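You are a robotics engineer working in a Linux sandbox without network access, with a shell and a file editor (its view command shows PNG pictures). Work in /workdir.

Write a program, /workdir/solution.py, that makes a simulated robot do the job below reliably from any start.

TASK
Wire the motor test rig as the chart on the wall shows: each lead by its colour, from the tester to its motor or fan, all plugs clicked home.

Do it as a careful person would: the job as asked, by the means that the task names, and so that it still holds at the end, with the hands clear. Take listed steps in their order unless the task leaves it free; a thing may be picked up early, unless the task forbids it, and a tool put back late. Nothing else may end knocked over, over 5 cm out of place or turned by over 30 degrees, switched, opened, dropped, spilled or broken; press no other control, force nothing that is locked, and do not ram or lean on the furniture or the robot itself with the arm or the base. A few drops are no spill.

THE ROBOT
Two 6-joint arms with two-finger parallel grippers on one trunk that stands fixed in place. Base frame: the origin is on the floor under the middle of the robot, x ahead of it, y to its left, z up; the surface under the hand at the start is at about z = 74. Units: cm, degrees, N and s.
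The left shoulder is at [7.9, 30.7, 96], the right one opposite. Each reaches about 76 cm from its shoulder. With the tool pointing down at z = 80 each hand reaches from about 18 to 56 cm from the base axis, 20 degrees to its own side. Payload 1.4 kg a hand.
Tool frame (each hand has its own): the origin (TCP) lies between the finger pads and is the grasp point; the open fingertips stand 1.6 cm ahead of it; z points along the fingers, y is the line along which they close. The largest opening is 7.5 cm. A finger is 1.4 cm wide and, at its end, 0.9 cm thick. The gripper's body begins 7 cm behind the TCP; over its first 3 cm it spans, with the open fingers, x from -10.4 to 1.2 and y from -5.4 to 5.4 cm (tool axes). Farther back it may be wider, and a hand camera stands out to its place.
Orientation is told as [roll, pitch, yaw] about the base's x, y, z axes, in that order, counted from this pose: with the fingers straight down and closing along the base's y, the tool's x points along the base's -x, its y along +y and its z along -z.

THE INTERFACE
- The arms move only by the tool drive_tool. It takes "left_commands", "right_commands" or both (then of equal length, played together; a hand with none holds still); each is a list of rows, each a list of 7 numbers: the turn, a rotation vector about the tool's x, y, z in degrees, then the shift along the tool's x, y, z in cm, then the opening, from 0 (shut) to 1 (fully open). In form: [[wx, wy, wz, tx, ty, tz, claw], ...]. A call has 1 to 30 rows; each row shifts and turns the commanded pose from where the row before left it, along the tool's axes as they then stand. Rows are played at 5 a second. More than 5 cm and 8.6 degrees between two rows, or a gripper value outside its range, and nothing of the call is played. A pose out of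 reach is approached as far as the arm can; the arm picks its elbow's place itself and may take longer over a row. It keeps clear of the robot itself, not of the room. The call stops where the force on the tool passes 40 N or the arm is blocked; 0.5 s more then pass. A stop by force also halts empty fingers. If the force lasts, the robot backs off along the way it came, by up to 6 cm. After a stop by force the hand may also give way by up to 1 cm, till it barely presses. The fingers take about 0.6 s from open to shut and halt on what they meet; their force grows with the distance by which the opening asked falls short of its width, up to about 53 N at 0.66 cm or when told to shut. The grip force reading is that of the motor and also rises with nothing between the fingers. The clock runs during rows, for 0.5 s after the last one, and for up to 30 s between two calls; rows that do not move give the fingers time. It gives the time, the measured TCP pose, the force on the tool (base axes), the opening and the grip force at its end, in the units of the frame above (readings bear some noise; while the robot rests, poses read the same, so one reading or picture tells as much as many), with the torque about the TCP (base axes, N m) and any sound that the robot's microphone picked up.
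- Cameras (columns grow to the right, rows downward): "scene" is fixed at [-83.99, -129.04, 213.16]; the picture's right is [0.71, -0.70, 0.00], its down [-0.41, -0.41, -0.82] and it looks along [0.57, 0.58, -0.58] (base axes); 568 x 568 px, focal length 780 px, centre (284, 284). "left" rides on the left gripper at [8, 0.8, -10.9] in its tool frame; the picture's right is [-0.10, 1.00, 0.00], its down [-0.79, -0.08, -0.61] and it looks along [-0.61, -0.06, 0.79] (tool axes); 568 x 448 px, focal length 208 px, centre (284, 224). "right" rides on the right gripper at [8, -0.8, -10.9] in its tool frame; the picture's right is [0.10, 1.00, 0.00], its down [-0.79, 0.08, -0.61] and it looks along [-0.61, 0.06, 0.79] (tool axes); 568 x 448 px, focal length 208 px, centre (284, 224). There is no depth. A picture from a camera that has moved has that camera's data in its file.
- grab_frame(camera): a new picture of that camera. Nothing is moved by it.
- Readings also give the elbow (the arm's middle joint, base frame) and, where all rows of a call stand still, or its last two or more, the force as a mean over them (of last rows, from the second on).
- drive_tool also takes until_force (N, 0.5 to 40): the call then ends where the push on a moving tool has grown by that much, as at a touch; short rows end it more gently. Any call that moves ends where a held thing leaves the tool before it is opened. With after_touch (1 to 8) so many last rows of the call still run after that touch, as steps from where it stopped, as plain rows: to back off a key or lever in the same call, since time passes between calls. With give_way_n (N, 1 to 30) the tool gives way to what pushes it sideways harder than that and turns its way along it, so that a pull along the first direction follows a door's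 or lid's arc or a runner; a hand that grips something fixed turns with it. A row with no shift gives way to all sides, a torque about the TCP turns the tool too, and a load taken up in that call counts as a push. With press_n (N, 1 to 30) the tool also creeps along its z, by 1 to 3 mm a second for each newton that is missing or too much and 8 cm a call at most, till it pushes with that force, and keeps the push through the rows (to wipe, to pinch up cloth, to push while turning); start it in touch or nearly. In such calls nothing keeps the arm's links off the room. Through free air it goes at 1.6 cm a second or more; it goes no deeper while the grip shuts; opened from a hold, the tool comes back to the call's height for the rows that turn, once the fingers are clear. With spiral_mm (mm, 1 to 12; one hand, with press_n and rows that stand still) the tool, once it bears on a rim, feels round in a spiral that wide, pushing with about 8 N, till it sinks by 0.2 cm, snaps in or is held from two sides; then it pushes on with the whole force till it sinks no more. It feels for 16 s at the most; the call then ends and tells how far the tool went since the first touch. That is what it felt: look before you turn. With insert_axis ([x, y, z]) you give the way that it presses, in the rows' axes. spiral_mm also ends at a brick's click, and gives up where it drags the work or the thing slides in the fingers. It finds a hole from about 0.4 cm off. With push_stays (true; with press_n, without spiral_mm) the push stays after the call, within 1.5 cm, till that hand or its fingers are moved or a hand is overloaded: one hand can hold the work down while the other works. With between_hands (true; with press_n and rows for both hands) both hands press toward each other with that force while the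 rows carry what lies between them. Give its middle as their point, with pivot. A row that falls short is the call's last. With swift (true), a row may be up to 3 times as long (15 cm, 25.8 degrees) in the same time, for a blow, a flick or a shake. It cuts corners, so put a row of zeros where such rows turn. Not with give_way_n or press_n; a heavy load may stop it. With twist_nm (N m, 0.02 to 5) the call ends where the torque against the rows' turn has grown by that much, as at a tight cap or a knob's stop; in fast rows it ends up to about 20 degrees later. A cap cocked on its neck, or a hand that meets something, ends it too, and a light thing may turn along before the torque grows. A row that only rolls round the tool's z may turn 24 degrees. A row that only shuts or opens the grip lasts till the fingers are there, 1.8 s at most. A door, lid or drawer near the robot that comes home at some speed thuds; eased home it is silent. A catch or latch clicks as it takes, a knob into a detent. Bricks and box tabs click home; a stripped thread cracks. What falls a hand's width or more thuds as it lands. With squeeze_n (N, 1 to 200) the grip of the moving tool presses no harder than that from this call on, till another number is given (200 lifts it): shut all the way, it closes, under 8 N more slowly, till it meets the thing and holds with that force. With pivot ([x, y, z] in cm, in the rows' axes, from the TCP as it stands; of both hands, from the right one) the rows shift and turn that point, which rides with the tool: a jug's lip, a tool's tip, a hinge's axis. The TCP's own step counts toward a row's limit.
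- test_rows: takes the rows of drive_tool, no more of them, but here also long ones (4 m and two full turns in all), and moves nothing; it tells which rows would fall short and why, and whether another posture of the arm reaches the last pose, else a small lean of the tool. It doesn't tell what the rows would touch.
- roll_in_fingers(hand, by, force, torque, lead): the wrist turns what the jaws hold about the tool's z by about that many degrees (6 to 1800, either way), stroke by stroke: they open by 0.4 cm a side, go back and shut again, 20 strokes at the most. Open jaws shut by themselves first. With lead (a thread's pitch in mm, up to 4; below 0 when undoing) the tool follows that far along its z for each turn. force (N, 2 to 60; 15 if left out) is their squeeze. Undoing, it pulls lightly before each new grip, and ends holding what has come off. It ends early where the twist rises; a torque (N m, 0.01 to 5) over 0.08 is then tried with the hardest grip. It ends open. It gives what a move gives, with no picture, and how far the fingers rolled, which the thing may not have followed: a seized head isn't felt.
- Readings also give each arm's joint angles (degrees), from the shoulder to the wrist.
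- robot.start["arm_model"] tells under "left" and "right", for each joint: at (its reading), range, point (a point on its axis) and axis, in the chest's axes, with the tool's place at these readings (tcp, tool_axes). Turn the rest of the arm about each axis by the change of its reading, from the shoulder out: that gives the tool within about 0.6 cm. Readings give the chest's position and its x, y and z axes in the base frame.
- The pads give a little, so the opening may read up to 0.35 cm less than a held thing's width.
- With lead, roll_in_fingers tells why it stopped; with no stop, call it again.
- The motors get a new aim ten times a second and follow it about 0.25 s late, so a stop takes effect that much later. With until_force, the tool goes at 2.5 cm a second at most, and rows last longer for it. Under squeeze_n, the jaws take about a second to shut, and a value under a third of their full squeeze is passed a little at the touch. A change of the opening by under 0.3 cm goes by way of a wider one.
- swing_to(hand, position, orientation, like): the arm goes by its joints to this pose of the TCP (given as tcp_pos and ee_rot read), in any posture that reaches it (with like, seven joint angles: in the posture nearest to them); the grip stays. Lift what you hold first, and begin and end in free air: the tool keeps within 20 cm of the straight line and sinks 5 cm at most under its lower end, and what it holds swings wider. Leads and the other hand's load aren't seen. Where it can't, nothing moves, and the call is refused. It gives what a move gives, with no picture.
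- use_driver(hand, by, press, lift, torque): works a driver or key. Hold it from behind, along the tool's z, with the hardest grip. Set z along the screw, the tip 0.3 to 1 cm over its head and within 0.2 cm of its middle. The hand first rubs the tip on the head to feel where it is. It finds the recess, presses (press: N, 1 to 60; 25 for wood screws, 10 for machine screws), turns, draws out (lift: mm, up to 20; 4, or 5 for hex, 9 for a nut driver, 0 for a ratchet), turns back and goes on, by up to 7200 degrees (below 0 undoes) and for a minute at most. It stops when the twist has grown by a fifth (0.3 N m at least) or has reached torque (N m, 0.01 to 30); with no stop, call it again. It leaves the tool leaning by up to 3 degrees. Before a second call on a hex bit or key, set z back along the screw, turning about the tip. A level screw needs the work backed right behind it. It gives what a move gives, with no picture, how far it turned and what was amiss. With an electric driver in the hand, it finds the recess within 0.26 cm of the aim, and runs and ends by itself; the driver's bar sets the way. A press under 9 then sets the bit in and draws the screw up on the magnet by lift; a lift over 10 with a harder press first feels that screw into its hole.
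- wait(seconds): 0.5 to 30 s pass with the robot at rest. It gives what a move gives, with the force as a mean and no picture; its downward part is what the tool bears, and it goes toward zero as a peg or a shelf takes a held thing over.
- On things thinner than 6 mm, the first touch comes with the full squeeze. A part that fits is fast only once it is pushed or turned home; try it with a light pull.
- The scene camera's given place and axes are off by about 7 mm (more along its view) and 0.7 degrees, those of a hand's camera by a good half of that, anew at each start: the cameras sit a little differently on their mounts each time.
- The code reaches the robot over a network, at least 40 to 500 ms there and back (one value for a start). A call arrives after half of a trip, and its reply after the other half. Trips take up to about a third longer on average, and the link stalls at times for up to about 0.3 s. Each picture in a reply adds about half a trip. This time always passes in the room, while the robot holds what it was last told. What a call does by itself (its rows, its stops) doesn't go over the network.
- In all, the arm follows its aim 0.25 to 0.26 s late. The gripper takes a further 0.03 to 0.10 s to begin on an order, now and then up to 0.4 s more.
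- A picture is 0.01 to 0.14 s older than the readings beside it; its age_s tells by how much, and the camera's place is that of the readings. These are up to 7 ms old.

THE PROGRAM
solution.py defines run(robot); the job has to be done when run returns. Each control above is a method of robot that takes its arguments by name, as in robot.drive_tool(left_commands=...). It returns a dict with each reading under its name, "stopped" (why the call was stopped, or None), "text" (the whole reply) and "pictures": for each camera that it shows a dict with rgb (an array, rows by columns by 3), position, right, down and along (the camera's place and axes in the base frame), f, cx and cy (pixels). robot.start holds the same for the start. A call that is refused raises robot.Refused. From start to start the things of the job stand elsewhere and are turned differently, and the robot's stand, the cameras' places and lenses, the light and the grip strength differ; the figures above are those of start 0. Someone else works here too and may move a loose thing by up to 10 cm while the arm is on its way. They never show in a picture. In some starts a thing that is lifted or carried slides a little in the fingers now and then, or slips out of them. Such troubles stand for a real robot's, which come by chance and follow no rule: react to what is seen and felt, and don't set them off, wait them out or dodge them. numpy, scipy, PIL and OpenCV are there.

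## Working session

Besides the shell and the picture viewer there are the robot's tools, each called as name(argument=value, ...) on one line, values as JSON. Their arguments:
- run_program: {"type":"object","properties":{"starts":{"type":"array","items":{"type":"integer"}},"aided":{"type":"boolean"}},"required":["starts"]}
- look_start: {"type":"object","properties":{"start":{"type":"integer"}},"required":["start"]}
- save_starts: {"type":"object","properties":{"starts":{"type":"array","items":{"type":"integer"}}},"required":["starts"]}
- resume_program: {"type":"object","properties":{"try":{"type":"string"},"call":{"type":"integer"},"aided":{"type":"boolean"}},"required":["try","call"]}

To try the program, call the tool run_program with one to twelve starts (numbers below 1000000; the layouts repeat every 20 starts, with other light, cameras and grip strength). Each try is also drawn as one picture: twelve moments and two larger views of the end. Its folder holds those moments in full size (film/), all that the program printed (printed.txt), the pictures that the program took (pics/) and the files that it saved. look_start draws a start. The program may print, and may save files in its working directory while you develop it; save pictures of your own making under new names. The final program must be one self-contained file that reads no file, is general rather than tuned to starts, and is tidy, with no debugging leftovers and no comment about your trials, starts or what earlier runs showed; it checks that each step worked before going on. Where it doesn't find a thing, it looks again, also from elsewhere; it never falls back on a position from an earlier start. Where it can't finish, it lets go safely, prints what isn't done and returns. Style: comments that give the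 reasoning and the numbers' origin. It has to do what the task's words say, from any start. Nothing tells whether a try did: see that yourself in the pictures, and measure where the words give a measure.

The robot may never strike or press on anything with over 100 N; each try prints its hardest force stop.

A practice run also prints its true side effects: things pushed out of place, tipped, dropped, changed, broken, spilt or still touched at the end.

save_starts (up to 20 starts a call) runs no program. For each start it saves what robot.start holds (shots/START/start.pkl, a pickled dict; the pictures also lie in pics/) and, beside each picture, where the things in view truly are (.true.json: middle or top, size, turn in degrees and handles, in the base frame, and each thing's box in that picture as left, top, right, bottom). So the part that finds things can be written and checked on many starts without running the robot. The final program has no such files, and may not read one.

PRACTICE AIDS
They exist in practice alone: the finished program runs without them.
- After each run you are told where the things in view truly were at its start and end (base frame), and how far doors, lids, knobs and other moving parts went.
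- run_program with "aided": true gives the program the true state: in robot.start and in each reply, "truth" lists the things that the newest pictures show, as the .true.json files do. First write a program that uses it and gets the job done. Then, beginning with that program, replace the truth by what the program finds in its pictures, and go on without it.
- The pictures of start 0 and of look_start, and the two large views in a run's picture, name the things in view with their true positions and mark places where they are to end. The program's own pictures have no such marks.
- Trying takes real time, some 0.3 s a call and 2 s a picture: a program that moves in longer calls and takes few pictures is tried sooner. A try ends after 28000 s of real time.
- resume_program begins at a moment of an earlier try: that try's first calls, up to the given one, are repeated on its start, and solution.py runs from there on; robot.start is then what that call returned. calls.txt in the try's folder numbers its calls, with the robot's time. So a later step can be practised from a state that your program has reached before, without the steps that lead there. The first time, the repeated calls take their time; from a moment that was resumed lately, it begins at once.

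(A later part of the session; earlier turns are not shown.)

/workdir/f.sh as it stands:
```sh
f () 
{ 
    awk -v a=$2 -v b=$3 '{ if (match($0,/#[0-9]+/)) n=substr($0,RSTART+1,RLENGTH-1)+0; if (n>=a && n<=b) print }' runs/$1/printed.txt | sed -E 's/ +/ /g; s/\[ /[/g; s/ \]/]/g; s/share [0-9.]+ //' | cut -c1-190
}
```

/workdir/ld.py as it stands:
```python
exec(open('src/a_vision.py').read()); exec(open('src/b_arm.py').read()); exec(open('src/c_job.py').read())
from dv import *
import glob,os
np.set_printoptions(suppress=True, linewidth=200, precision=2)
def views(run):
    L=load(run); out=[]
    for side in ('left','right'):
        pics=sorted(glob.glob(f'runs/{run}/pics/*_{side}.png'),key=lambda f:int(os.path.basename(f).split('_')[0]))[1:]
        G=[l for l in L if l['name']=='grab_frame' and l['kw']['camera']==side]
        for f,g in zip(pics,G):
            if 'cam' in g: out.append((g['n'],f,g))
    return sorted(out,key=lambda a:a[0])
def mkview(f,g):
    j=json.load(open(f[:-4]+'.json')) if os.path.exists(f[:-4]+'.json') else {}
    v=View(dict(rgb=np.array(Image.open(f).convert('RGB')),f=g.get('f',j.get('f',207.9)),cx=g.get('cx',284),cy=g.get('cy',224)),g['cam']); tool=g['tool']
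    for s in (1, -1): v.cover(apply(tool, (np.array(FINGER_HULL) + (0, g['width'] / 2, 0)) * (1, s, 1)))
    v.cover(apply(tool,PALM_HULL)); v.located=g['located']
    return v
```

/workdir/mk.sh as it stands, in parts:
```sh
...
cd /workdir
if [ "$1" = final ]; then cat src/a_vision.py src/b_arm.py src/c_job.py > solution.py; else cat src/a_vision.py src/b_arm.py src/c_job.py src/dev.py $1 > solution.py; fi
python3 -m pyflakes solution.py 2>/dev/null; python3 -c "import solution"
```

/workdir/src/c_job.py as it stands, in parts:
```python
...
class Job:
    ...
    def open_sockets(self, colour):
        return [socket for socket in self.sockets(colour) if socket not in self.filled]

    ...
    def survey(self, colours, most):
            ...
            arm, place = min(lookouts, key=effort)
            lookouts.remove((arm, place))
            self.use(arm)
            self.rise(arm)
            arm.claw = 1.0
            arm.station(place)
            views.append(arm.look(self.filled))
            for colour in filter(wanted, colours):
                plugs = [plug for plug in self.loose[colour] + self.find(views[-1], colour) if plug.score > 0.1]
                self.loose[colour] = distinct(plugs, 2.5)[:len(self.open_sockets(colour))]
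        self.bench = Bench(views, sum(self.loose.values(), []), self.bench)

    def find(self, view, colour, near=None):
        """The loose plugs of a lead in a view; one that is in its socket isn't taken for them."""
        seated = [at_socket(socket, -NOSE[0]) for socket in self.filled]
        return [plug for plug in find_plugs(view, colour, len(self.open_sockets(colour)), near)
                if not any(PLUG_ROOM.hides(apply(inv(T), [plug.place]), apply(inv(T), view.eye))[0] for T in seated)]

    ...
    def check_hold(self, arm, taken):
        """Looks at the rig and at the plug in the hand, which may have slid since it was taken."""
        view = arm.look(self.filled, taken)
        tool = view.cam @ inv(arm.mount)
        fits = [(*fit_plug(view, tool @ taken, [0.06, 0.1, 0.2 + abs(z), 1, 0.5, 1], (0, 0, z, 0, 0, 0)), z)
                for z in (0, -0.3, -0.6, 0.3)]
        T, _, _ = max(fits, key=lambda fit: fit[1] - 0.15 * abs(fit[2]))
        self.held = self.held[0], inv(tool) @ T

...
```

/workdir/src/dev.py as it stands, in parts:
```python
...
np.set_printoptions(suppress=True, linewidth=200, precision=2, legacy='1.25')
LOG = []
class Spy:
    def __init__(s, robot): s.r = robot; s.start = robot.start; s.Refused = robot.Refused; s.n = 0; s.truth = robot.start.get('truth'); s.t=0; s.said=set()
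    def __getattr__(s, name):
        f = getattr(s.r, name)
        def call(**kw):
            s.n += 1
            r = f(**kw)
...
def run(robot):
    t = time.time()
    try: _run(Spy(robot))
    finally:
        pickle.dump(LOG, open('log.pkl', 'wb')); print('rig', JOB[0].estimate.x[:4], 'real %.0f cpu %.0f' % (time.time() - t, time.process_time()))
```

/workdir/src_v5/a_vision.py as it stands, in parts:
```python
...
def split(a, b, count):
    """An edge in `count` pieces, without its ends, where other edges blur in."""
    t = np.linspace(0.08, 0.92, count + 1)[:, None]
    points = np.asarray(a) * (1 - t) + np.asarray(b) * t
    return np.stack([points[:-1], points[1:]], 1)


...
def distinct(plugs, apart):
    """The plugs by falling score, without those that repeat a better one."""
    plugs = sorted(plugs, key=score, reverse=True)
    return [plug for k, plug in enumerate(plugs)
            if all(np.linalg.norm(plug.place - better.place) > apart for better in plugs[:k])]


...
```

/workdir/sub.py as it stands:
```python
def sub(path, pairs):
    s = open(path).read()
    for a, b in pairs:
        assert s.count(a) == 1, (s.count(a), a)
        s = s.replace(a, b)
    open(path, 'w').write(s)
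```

```bash
cd /workdir && . ./f.sh; f 019_start2 80 130; echo; f 019_start6 141 180
```

```text
 #84 look l ok tool [-18.86 29.38 12.93] [-1.3 4.5 -2.6] corr [0.34 -0.39 0.13] [-0.5 -0.3 0.1]
 #84 survey -> 5 views r(-8,41,-15 s0.6) r(-10,36,-17 s0.6) g(-9,22,-28 s0.6) g(-6,26,-31 s0.4) b(-13,-17,-32 s0.6) y(-7,11,19 s0.5) y(-5,6,20 s0.4) w(-10,-31,12 s0.7) w(-9,-35,11 s0.7)
 #84 plan -> ('blue', -17) caught awkward b 0s
 ways hoist 0.9 r y-17 l40 | 1.1 r y-17 l20 | 1.3 r y-17 l0 | 1.4 l y-17 l40 
#86 t155 hoist <right blue [-12.54 -17.49 -3.32] [1. -0.6 -32.] s0.62 lean 40 back 0.9 turn 0> -17
 #88 look r ok tool [-12.94 -17.32 5.96] [-0.1 -39.5 -31.6] corr [0.31 -0.2 -0.27] [0.4 0.6 0.3]
 #88 follow blue [-11.15 -15.92 -3.48] [0.7 -0.1 -46.2] s0.74 rel [-0.22 -2.26 9.44] TRUE [39.8, -14.6, 74.6] yaw -49 tilt 90
 #88 follow blue [-12.48 -17.32 -3.35] [-0.4 0.4 -31.8] s0.76 rel [-0.39 -0.24 9.31] TRUE [38.6, -16.1, 74.6] yaw -34 tilt 90
 #90 follow blue [-12.58 -17.25 -3.35] [-0.2 -0.1 -31.2] s0.75 rel [-0.63 0.05 3.18] TRUE [38.6, -16.1, 74.6] yaw -34 tilt 90
 #92 follow blue [-12.45 -17.24 -3.37] [0.2 -0.7 -30.8] s0.69 rel [-0.61 0.12 2.09] TRUE [38.6, -16.1, 74.6] yaw -34 tilt 90
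blue lead: the fingers rest on something
 #106 survey -> 5 views r(-8,40,-14 s0.5) r(-10,35,-17 s0.5) g(-6,26,-30 s0.6) g(-9,22,-31 s0.6) b(-12,-17,-32 s0.6) y(-6,10,20 s0.5) y(-5,6,29 s0.3) w(-10,-31,13 s0.7) w(-9,-35,11 s0.7)
 #106 plan -> ('blue', -17) caught awkward b 0s
 ways hoist 2.3 r y-17 l20 | 2.5 r y-17 l0 | 3.3 r y-17 l40 | 3.8 l y-17 l40 
 ways shift 4.4 r y-17 l20 | 4.5 r y-17 l20 | 4.5 r y-17 l20 | 4.6 r y-17 l0 
#108 t191 hoist <right blue [-12.38 -17.36 -3.5] [1.2 -1.8 -31.8] s0.61 lean 20 back 0.5 turn 0> -17
 #110 follow blue [-11.03 -15.95 -3.58] [-0.4 -0.6 -46.8] s0.75 rel [-0.2 -2.05 9.59] TRUE [39.9, -14.6, 74.6] yaw -48 tilt 90
 #110 follow blue [-12.38 -17.37 -3.5] [-0.2 -0.5 -31.7] s0.79 rel [-0.33 -0.01 9.51] TRUE [38.6, -16.1, 74.6] yaw -34 tilt 90
 #112 follow blue [-12.46 -17.3 -3.4] [-0.5 0. -32.1] s0.75 rel [-0.32 -0.08 3.51] TRUE [38.6, -16.1, 74.6] yaw -34 tilt 90
 #114 look r NOT LOCATED tool [-12.81 -17.31 -1.37] [-0.3 -19.8 -31.9] corr [-0.09 0.02 0.] [0. 0.1 0.]
 #114 follow blue [-12.52 -17.44 -3.56] [0.6 0.3 -31.9] s0.75 rel [-0.31 -0.04 2.19] TRUE [38.6, -16.1, 74.6] yaw -34 tilt 90
blue lead: the fingers rest on something
 #117 look r ok tool [-16.06 -3.01 11.65] [-0.2 -8.1 -3.] corr [-0.35 0.03 -0.13] [-0.9 -0. 0.2]
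 #127 survey -> 5 views r(-8,41,-14 s0.6) r(-10,35,-18 s0.5) g(-7,26,-29 s0.6) g(-9,22,-28 s0.6) b(-12,-17,-32 s0.6) y(-6,10,20 s0.5) y(-5,6,30 s0.3) w(-10,-31,12 s0.7) w(-9,-35,10 s0.6)
 #127 plan -> ('blue', -17) caught awkward b 0s
 ways hoist 3.5 r y-17 l0 | 4.3 r y-17 l40 | 4.5 r y-17 l20 | 5.2 l y-17 l40 
 ways shift 5.6 r y-17 l0 | 5.7 r y-17 l0 | 5.7 r y-17 l0 | 5.8 r y-17 l-9 
#128 t218 hoist <right blue [-12.47 -17.44 -3.42] [1.7 -1.2 -32.4] s0.62 lean 0 back 0.2 turn 0> -17
 #130 follow blue [-10.96 -15.94 -3.8] [0.8 -2.7 -47.2] s0.72 rel [0.08 -2.09 9.99] TRUE [39.9, -14.6, 74.6] yaw -48 tilt 90
 #130 follow blue [-12.34 -17.35 -3.59] [0.1 -1.3 -31.6] s0.76 rel [-0.05 -0.11 9.77] TRUE [38.6, -16.1, 74.6] yaw -34 tilt 90

#141 t237 plug_in <right blue [-8.62 -32.33 -3.33] [-0.5 2.2 -11.3] s0.52 lean 50.0 back 1.8 turn 0> ('load', 'Z')
 #143 follow blue [-8.43 -32.4 -3.46] [1.2 5.2 -11.7] s0.69 rel [-1.91 0.02 9.36] TRUE [37.5, -35.9, 74.7] yaw -14 tilt 84
 #143 follow blue [-8.44 -32.41 -3.46] [-0.3 5.1 -12.6] s0.74 rel [-1.9 0.01 9.35] TRUE [37.5, -35.9, 74.7] yaw -14 tilt 84
 #145 follow blue [-8.29 -32.4 -3.44] [0.6 8.9 -11.1] s0.56 rel [-1.69 -0.09 2.83] TRUE [37.5, -35.9, 74.7] yaw -13 tilt 84
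 #147 follow blue [-8.38 -32.33 -3.34] [1.1 6.6 -9.9] s0.55 rel [-1.39 0.05 1.39] TRUE [37.5, -35.9, 74.7] yaw -13 tilt 84
 #149 follow blue [-8.25 -32.34 -3.47] [1.3 9.5 -8.7] s0.61 rel [-1.69 -0.06 1.12] TRUE [37.5, -35.9, 74.7] yaw -13 tilt 84
 #151 follow blue [-8.38 -32.29 -3.49] [2. 12.3 -8.2] s0.62 rel [-1.28 0.02 1.25] TRUE [37.5, -35.9, 74.7] yaw -13 tilt 84
 #153 pick -> held [-0.14 0. 0.05] [0. 3.1 0.] width 1.47
 #154 arc -> top 21 end [-4.1 -14.76 2.] [0. 0. 0.]
 #156 check_hold -> held [-0.15 0.02 -0.09] [0.3 3.1 -0.7] plug [-4.29 -14.94 1.68] [-0.1 0. -1.2] TRUE [41.4, -18.7, 79.8] yaw -2 tilt 96
 #158 check_hold -> held [-0.15 0.03 -0.1] [-0.2 3.1 -0.4] plug [-3.09 -14.72 0.21] [-0.5 0.1 0.6] TRUE [42.5, -18.5, 78.4] yaw -1 tilt 96
 #160 check_hold -> held [-0.15 0.02 -0.11] [-0.4 3.3 -0.4] plug [-2.51 -14.68 0.34] [-0.1 0. 0.2] TRUE [43.1, -18.4, 78.5] yaw -1 tilt 96
 #167 stopped in row 7 (right hand): the arm was blocked (hand on something outside); the commanded pose is now the measured one
 #168 press -> False tip [0.74 -14.57 -0.19]
 #170 check_hold -> held [-0.13 0.03 0.29] [-0.3 3.1 0.3] plug [-3.02 -14.86 0.96] [0.7 -2.1 -0.1] TRUE [42.6, -18.6, 78.7] yaw -2 tilt 97
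 #172 check_hold -> held [-0.15 0.04 -0.07] [0.1 3. -0.5] plug [-3.03 -14.77 0.48] [0.5 -0.5 -0.8] TRUE [42.6, -18.5, 78.6] yaw -2 tilt 96
 #174 check_hold -> held [-0.16 0.02 -0.07] [-0.1 2.9 -0.6] plug [-2.76 -14.56 0.56] [0. -0.2 -0.3] TRUE [42.9, -18.3, 78.7] yaw -1 tilt 95
 #180 heard: snap
```

```bash
cd /workdir && cat sv.py; python3 sv.py 019_start2 - 1 85 88 90 92 94 96
```

```text
# usage: sv.py run crop scale n1 n2 ... : show looks, upright
import sys
exec(open('ld.py').read())
run,crop,sc=sys.argv[1:4]; ns=list(map(int,sys.argv[4:])); sc=float(sc)
V={n:(f,g) for n,f,g in views(run)}
ims=[]
for n in ns:
    f,g=V[n]; im=np.array(Image.open(f).convert('RGB'))
    if crop!='-':
        x0,y0,x1,y1=map(int,crop.split(',')); im=im[y0:y1,x0:x1]
    im=up(im[::-1,::-1],sc); cv2.putText(im,str(n),(3,14),0,0.5,(255,255,0),1); ims.append(im)
save(tile(ims,max(1,1600//ims[0].shape[1])))Traceback (most recent call last):
  File "/workdir/sv.py", line 8, in <module>
    f,g=V[n]; im=np.array(Image.open(f).convert('RGB'))
        ~^^^
KeyError: 85
```

```bash
cd /workdir && python3 sv.py 019_start2 - 0.93 88 90 92 110 112 114
```

```text
(no output)
```

View /workdir/view/a.png

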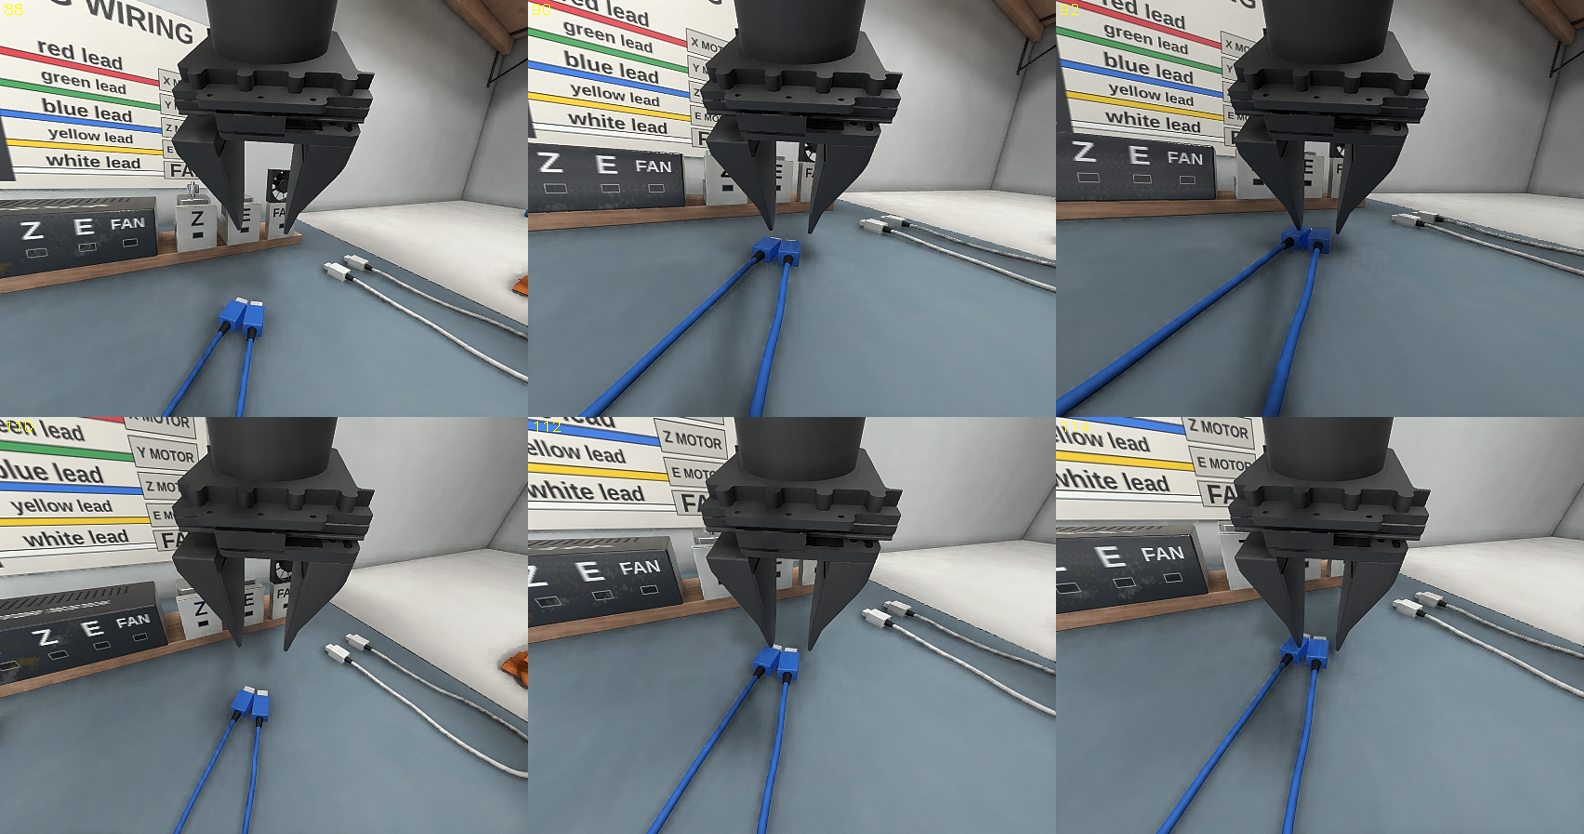

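```bash
cd /workdir && . ./f.sh; f 019_start6 316 360 | cut -c1-170; echo; f 019_start6 386 440 | cut -c1-170; echo; f 019_start4 410 445 | cut -c1-170
```

```text
#316 t547 plug_in <right yellow [-9.5 9.48 -3.1] [-3.6 -3.1 36.3] s0.57 lean 50.0 back 1.8 turn 0> ('load', 'E')
 #318 follow yellow [-9.48 9.32 -3.37] [1.9 -0.1 36.1] s0.76 rel [-1.84 -0.22 9.52] TRUE [36.6, 5.5, 74.6] yaw 33 tilt 90
 #318 follow yellow [-9.49 9.31 -3.36] [1.5 -0.1 36.] s0.76 rel [-1.83 -0.22 9.51] TRUE [36.6, 5.5, 74.6] yaw 33 tilt 90
 #320 follow yellow [-9.18 9.55 -3.45] [2.4 -0.8 36.9] s0.67 rel [-2.04 -0.12 3.01] TRUE [36.6, 5.5, 74.6] yaw 33 tilt 90
 #322 follow yellow [-9.34 9.45 -3.48] [1.1 3.2 35.6] s0.62 rel [-2. -0.17 1.12] TRUE [36.6, 5.5, 74.6] yaw 33 tilt 90
 #324 pick -> held [0.15 0. -0.05] [0. 0. 0.] width 1.46
 #325 arc -> top 26 end [-4.1 -21.31 2.] [0. 0. 0.]
 #328 look r ok tool [-6.3 -20.78 3.36] [0.5 -50.4 -0.3] corr [-0.08 0.53 0.28] [0.4 -0.5 0.1]
 #328 check_hold -> held [0.15 0.11 -0.04] [-0.8 0.2 0.4] plug [-4.34 -20.66 2.31] [-0.5 -0.1 0.4] TRUE [41.8, -24.5, 80.4] yaw -4 tilt 90
 #330 check_hold -> held [0.16 0.11 -0.04] [-0.7 0.2 0.3] plug [-3.01 -21.31 0.29] [0.2 -0.2 -0.2] TRUE [43.2, -25.1, 78.5] yaw -4 tilt 90
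 #332 check_hold -> held [0.15 0.11 -0.03] [-0.7 0.2 0.2] plug [-2.51 -21.35 0.3] [0.3 -0.2 0.] TRUE [43.7, -25.1, 78.4] yaw -4 tilt 90
 #336 press -> False tip [-0.18 -21.35 -1.08]
 #338 check_hold -> held [0.15 0.1 -0.04] [-0.7 0.2 0.5] plug [-3.65 -21.49 -0.02] [0.2 0.5 0.2] TRUE [42.5, -25.3, 78.1] yaw -4 tilt 90
 #340 check_hold -> held [0.15 0.11 -0.04] [-0.8 0.3 0.1] plug [-3.21 -21.19 0.7] [0. -0.6 -0.5] TRUE [43.0, -25.0, 78.8] yaw -4 tilt 91
 #342 check_hold -> held [0.14 0.12 -0.04] [-0.6 0.1 0.3] plug [-2.46 -21.23 0.78] [0.1 -0.4 0.2] TRUE [43.7, -25.0, 78.9] yaw -3 tilt 91
 #346 press -> False tip [-0.21 -21.22 -0.98]
 #348 check_hold -> held [0.15 0.09 -0.04] [-0.6 0.2 0.8] plug [-3.66 -21.52 0.08] [0.2 0.7 0.3] TRUE [42.5, -25.3, 78.2] yaw -4 tilt 90
 #350 check_hold -> held [0.15 0.09 -0.03] [-0.4 0.2 -1.] plug [-3.12 -21.01 0.53] [0.3 -0.4 -1.8] TRUE [43.1, -24.8, 78.7] yaw -4 tilt 91
 #352 check_hold -> held [0.16 0.12 -0.03] [-0.7 0.2 0.3] plug [-2.58 -20.92 0.61] [-0.1 -0.5 1.1] TRUE [43.6, -24.7, 78.8] yaw -2 tilt 91
 #354 heard: snap
 #355 press -> True tip [0.61 -21.18 -0.11]
 #360 survey -> 1 views r(-9,27,13 s0.5) r(-10,32,18 s0.5) g(-6,14,24 s0.5) g(-7,18,19 s0.5)
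 #360 plan -> ('green', None) caught awkward 0s
 ways plug 3.0 l y14 l50.0 testerY | 3.0 l y18 l50.0 loadY | 3.4 l y14 l50.0 loadY | 3.6 r y14 l50.0 testerY
 ways shift 5.6 l y14 l20 | 5.7 l y14 l40 | 5.8 l y14 l20 | 5.9 l y14 l40 
 ways shift 5.6 l y18 l20 | 5.7 l y18 l40 | 5.8 l y18 l20 | 5.8 l y18 l20 

#386 t647 plug_in <left green [-7.38 17.94 -3.56] [-3. -3. 33.7] s0.57 lean 50.0 back 1.8 turn 0> ('load', 'Y')
 #388 follow green [-6.89 18.31 -3.9] [-0.8 -2.1 32.] s0.62 rel [-1.82 -0.28 9.88] TRUE [38.4, 14.2, 74.6] yaw 31 tilt 90
 #388 follow green [-7.24 18.13 -3.62] [-1.4 -1. 32.3] s0.63 rel [-1.43 -0.31 9.61] TRUE [38.4, 14.2, 74.6] yaw 31 tilt 90
 #390 follow green [-6.99 18.25 -3.52] [-0.5 -1.8 31.] s0.59 rel [-2.04 -0.05 2.94] TRUE [38.4, 14.2, 74.6] yaw 31 tilt 90
 #392 follow green [-7.22 18.11 -3.43] [-1. -1.5 29.7] s0.61 rel [-1.95 -0.1 0.98] TRUE [38.4, 14.2, 74.6] yaw 31 tilt 90
 #394 pick -> held [0.03 0. 0.05] [0. 0.4 0.] width 1.46
 #395 arc -> top 11 end [-4.1 14.78 2.] [0. 0. 0.]
 #397 check_hold -> held [0.03 -0.07 0.1] [-0. 0.5 -1.1] plug [-3.76 14.82 2.16] [0.4 0.2 -0.8] TRUE [42.1, 11.1, 80.2] yaw -1 tilt 90
 #399 check_hold -> held [0.02 -0.07 0.12] [-0.2 0. -1.2] plug [-3.14 14.67 0.35] [-0.1 -0.8 -0.5] TRUE [42.7, 11.0, 78.4] yaw -0 tilt 90
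 #401 check_hold -> held [0.03 -0.06 0.12] [-0.1 -0. -0.9] plug [-2.45 14.75 0.31] [-0.1 -0.3 0.5] TRUE [43.4, 11.0, 78.3] yaw -0 tilt 90
 #407 press -> False tip [0.09 14.86 -0.68]
 #409 check_hold -> held [0.03 -0.06 0.13] [0. -0. -0.2] plug [-3.09 15.12 0.35] [0.3 0.3 0.9] TRUE [42.7, 11.4, 78.4] yaw -0 tilt 89
 #411 check_hold -> held [0.02 -0.07 0.12] [-0. 0. -1.] plug [-3.06 14.84 0.53] [0.1 -0.1 -0.3] TRUE [42.8, 11.1, 78.6] yaw -0 tilt 90
 #413 check_hold -> held [0.02 -0.07 0.12] [0.1 -0. -1.2] plug [-2.62 14.54 0.87] [-0.2 -0.5 -0.5] TRUE [43.2, 10.8, 78.9] yaw -0 tilt 90
 #420 press -> False tip [0.12 14.94 -0.67]
 #422 check_hold -> held [0.03 -0.06 0.12] [-0. 0. -0.2] plug [-2.91 14.97 0.42] [-0.2 0.1 1.3] TRUE [42.9, 11.2, 78.4] yaw -0 tilt 89
 #424 check_hold -> held [0.03 -0.07 0.13] [-0. 0. -1.] plug [-3.11 15.07 0.41] [0.2 -0.2 -0.3] TRUE [42.7, 11.4, 78.4] yaw -1 tilt 90
 #426 check_hold -> held [0.03 -0.07 0.13] [0.2 0. -1.] plug [-2.67 14.75 0.63] [0.1 -0. -0.6] TRUE [43.2, 11.0, 78.6] yaw -1 tilt 90
 #433 press -> False tip [0.15 15.17 -0.72]
 #435 check_hold -> held [0.03 -0.06 0.12] [-0. -0. -0.3] plug [-2.81 15.07 0.48] [-0.1 -0.3 0.9] TRUE [43.0, 11.3, 78.5] yaw -0 tilt 90
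 #437 check_hold -> held [0.03 -0.07 0.12] [-0. -0. -1.1] plug [-3.16 14.49 0.47] [-0.1 -0.3 -0.5] TRUE [42.7, 10.8, 78.5] yaw -1 tilt 90
 #439 check_hold -> held [0.03 -0.07 0.12] [0. -0. -1.2] plug [-2.66 14.37 0.6] [-0.2 -0. -0.2] TRUE [43.2, 10.6, 78.6] yaw -0 tilt 89

#410 t640 plug_in <left green [-9.29 25.25 -3.5] [-1.1 0.5 55.4] s0.71 lean 50.0 back 1.8 turn 0> ('load', 'Y')
 #412 follow green [-9.01 25.65 -3.65] [-0.9 -0.6 53.] s0.76 rel [-2.21 -0.4 9.57] TRUE [41.6, 26.5, 74.6] yaw 54 tilt 90
 #412 follow green [-9.05 25.61 -3.61] [-1.1 -0.4 52.9] s0.75 rel [-2.15 -0.41 9.54] TRUE [41.6, 26.5, 74.6] yaw 54 tilt 90
 #414 follow green [-9.05 25.61 -3.42] [-1. 0.7 52.4] s0.64 rel [-1.94 -0.02 2.84] TRUE [41.6, 26.5, 74.6] yaw 54 tilt 90
 #416 look l NOT LOCATED tool [-10.45 23.95 -2.27] [0.2 -49.8 52.3] corr [0.05 0.01 -0.02] [0.1 -0.1 -0.]
 #416 follow green [-9.36 25.27 -3.41] [-0.5 4.1 53.2] s0.65 rel [-1.71 0.08 1.14] TRUE [41.6, 26.5, 74.6] yaw 54 tilt 90
 #418 pick -> held [0.04 0. -0.1] [0. -0.2 0.] width 1.49
 #419 arc -> top 18 end [-4.1 14.78 2.] [0. 0. 0.]
 #421 check_hold -> held [0.04 -0.06 0.05] [-0.3 -0. -0.9] plug [-4.22 14.75 1.99] [-0.1 0.2 -0.5] TRUE [46.6, 16.0, 79.9] yaw 1 tilt 90
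 #423 check_hold -> held [0.03 -0.07 0.05] [-0. 0. -0.7] plug [-3.15 14.76 0.28] [0.2 -0. -0.3] TRUE [47.7, 16.1, 78.2] yaw 1 tilt 90
 #425 check_hold -> held [0.03 -0.07 0.05] [0. 0. -0.7] plug [-2.54 14.68 0.31] [0.2 -0.1 -0.] TRUE [48.3, 16.0, 78.2] yaw 1 tilt 90
 #432 stopped in row 8 (left hand): the arm was blocked; the commanded pose is now the measured one
 #433 press -> False tip [0.22 15.21 -0.53]
 #435 check_hold -> held [0.05 -0.06 0.06] [-0.1 -0.1 -0.9] plug [-2.4 14.84 1.11] [-0.7 -3.6 0.6] TRUE [48.4, 16.1, 79.0] yaw 1 tilt 94
 #437 check_hold -> held [0.04 -0.06 0.06] [-0. -0.1 -0.8] plug [-3. 14.73 0.66] [0.1 -0.6 0.1] TRUE [47.8, 16.0, 78.6] yaw 1 tilt 91
 #439 check_hold -> held [0.04 -0.06 0.05] [-0. -0.2 -0.9] plug [-2.64 14.6 0.78] [-0. -0.2 -0.1] TRUE [48.2, 15.9, 78.7] yaw 1 tilt 91
 #444 heard: snap
 #445 press -> True tip [0.79 14.53 -0.05]
```

```bash
cd /workdir && cat > ps.py <<'EOF'
import sys,re,glob,os,numpy as np
np.set_printoptions(suppress=True,precision=2,linewidth=200)
S={("tester","X"):7.41,("tester","Y"):3.7,("tester","Z"):0,("tester","E"):-3.7,("tester","FAN"):-7.41,("load","X"):22.24,("load","Y"):14.78,("load","Z"):-14.76,("load","E"):-21.31,("load","FAN"):-27.87}
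rows=[]
for r in sys.argv[1:]:
  for d in sorted(glob.glob(f'runs/{r}_start*')):
    p=d+'/dev.txt' if os.path.exists(d+'/dev.txt') else d+'/printed.txt'
    for l in open(p):
        m=re.search(r"#(\d+) t\d+ plug_in <(\w+) (\w+).*> \('(\w+)', '(\w+)'\)",l)
        if m: arm,col,sock=m[2],m[3],(m[4],m[5]); k=0
        m=re.search(r"check_hold -> held \[(.*?)\] \[(.*?)\] plug \[(.*?)\] \[(.*?)\]",l)
        if m: held,hr,pl,pr=[np.array(x.split(),float) for x in m.groups()]
        m=re.search(r"#(\d+) press -> (\w+) tip \[(.*?)\]",l)
        if m:
            tip=np.array(m[3].split(),float)
            y0=pl[1]+1.9*np.radians(pr[2])-S[sock]; z0=pl[2]-1.9*np.radians(pr[1])
            rows.append((d[5:],m[1],arm[0],sock,k,m[2]=='True',y0,z0,tip[0],tip[1]-S[sock],tip[2],held[1],hr[2],col)); k+=1
for arm in 'lr':
  for sock in S:
    R=[r for r in rows if r[2]==arm and r[3]==sock]
    if not R: continue
    ok=[r for r in R if r[5]]
    print(arm,sock,'first ok %d/%d'%(sum(r[5] for r in R if r[4]==0),sum(r[4]==0 for r in R)),'seated y',np.array([r[9] for r in ok]),'fails y0/y1',[(round(float(r[6]),2),round(float(r[9]),2),round(float(r[8]),1)) for r in R if not r[5]])
for arm in 'lr':
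    ok=[r for r in rows if r[2]==arm and r[5]]
    print(arm,'y0',np.mean([r[6] for r in ok]).round(2),np.std([r[6] for r in ok]).round(2),'y1',np.mean([r[9] for r in ok]).round(2),np.std([r[9] for r in ok]).round(2),'z1',np.mean([r[10] for r in ok]).round(2),'held y',np.mean([r[11] for r in ok]).round(2),'yaw',np.mean([r[12] for r in ok]).round(2))
EOF
python3 ps.py 017 019
```

```text
l ('tester', 'X') first ok 11/12 seated y [-0.05  0.   -0.24 -0.1  -0.11 -0.04 -0.04 -0.08 -0.12 -0.02  0.02 -0.07] fails y0/y1 [(-0.09, 0.2, 0.0)]
l ('tester', 'Y') first ok 8/9 seated y [-0.14 -0.05 -0.2   0.01 -0.02 -0.16 -0.04 -0.01 -0.2 ] fails y0/y1 [(0.0, 0.0, 0.6)]
l ('tester', 'Z') first ok 2/2 seated y [-0.06 -0.22] fails y0/y1 []
l ('tester', 'E') first ok 5/5 seated y [-0.2  -0.02 -0.03 -0.11 -0.03] fails y0/y1 []
l ('tester', 'FAN') first ok 0/1 seated y [-0.14] fails y0/y1 [(0.08, -0.25, 0.2)]
l ('load', 'X') first ok 12/12 seated y [-0.17 -0.11 -0.04  0.01 -0.15 -0.12 -0.05 -0.03 -0.22  0.01 -0.22 -0.15] fails y0/y1 []
l ('load', 'Y') first ok 6/9 seated y [ 0.08 -0.04 -0.08 -0.04 -0.05 -0.25 -0.16 -0.24] fails y0/y1 [(-0.06, 0.19, 0.2), (-0.06, 0.12, 0.1), (0.26, 0.37, 0.2), (-0.37, 0.04, 0.4), (-0.1, 0.43, 0.2), (-0.01, 0.08, 0.1), (-0.26, 0.16, 0.1), (-0.05, 0.39, 0.1)]
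r ('tester', 'Y') first ok 3/3 seated y [ 0.1  -0.06  0.17] fails y0/y1 []
r ('tester', 'Z') first ok 9/11 seated y [ 0.18  0.11  0.13 -0.02  0.27  0.21 -0.03 -0.    0.12] fails y0/y1 [(-0.02, -0.03, 0.6), (0.1, -0.02, 0.6), (0.44, 0.06, 0.6), (-0.13, -0.25, 0.4), (0.22, 0.21, 1.0), (-0.08, 0.25, 1.0), (0.43, 0.26, 0.9), (-0.23, -0.24, 0.8)]
r ('tester', 'E') first ok 7/7 seated y [ 0.02  0.13 -0.11  0.07  0.11  0.09  0.19] fails y0/y1 []
r ('tester', 'FAN') first ok 10/11 seated y [-0.04  0.02  0.06  0.01  0.07  0.    0.    0.26 -0.05 -0.02  0.19] fails y0/y1 [(-0.05, 0.07, -0.1)]
r ('load', 'X') first ok 0/2 seated y [] fails y0/y1 [(0.13, 0.31, 1.0), (0.2, -0.05, 0.7), (0.37, 0.33, 1.1), (-0.16, -0.23, 0.6), (-0.06, 0.21, 0.1), (-0.03, 0.09, 0.1), (0.21, 0.22, 0.1), (-0.25, -0.3, 0.1)]
r ('load', 'Y') first ok 4/4 seated y [ 0.2  -0.11  0.25  0.13] fails y0/y1 []
r ('load', 'Z') first ok 11/12 seated y [ 0.1  -0.01  0.11 -0.01  0.02 -0.11  0.16  0.24  0.16  0.14  0.05  0.12] fails y0/y1 [(0.09, 0.19, 0.7)]
r ('load', 'E') first ok 11/12 seated y [-0.02  0.03 -0.02  0.14  0.13  0.03  0.09 -0.03 -0.02 -0.14  0.13 -0.04] fails y0/y1 [(-0.04, -0.04, -0.2), (0.09, 0.09, -0.2)]
r ('load', 'FAN') first ok 12/13 seated y [-0.13 -0.04 -0.04  0.05 -0.06  0.22  0.04  0.16  0.07 -0.01 -0.07 -0.02  0.06] fails y0/y1 [(0.03, -0.08, -0.1)]
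l y0 -0.05 0.08 y1 -0.09 0.08 z1 0.04 held y -0.04 yaw -0.53
r y0 0.04 0.09 y1 0.06 0.1 z1 0.01 held y 0.04 yaw 0.49
```

```bash
cd /workdir && python3 - <<'EOF'
from sub import sub
sub('src/c_job.py', [
('''                plugs = [plug for plug in self.loose[colour] + self.find(views[-1], colour) if plug.score > 0.1]
                self.loose[colour] = distinct(plugs, 2.5)[:len(self.open_sockets(colour))]
''', '''                # Two views place the same plug up to 2.5 cm apart; only one view can show two that touch.
                old, new = self.loose[colour], [plug for plug in self.find(views[-1], colour) if plug.score > 0.1]
                self.loose[colour] = max((plugs[:len(self.open_sockets(colour))] for plugs in (distinct(old + new, 2.5), old, new)),
                                         key=lambda plugs: sum(map(score, plugs)))
'''),
('''[0.06, 0.1, 0.2 + abs(z), 1, 0.5, 1]''', '''[0.06, 0.015, 0.2 + abs(z), 1, 0.5, 0.3]'''),
])
sub('src/dev.py', [
('''LOG = []
''', '''LOG = []
import builtins
DEV = []
def print(*a, **k):
    line = ' '.join(map(str, a)); DEV.append(line)
    if not line.startswith((' ', '#')): builtins.print(line)
'''),
('''time.process_time()))
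''', '''time.process_time())); open('dev.txt', 'w').write('\\n'.join(DEV) + '\\n')
'''),
])
EOF
sed -i 's#runs/$1/printed.txt#$(ls runs/$1/dev.txt runs/$1/printed.txt 2>/dev/null | head -1)#' lf.sh f.sh; sed -i "s#'/printed.txt'#'/dev.txt'#" hs.py; grep -n printed *.py | cut -c1-100; tail -3 src/dev.py; ./mk.sh; cat f.sh
```

```text
ins.py:5:    L=open(f'runs/{sys.argv[1]}_start{s}/printed.txt').read().split('\n')
pk.py:11:    L=open(f'runs/{run}/printed.txt').read().split('\n')
pr.py:4:    L=load(run); lines=open(f'runs/{run}/printed.txt').read().split('\n')
ps.py:7:    p=d+'/dev.txt' if os.path.exists(d+'/dev.txt') else d+'/printed.txt'
solution.py:345:    """What is printed at a socket, about the middle of that part: its "label", its 
    try: _run(Spy(robot))
    finally:
        pickle.dump(LOG, open('log.pkl', 'wb')); print('rig', JOB[0].estimate.x[:4], 'real %.0f cpu %.0f' % (time.time() - t, time.process_time())); open('dev.txt', 'w').write('\n'.join(DEV) + '\n')
f () 
{ 
    awk -v a=$2 -v b=$3 '{ if (match($0,/#[0-9]+/)) n=substr($0,RSTART+1,RLENGTH-1)+0; if (n>=a && n<=b) print }' $(ls runs/$1/dev.txt runs/$1/printed.txt 2>/dev/null | head -1) | sed -E 's/ +/ /g; s/\[ /[/g; s/ \]/]/g; s/share [0-9.]+ //' | cut -c1-190
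}
```

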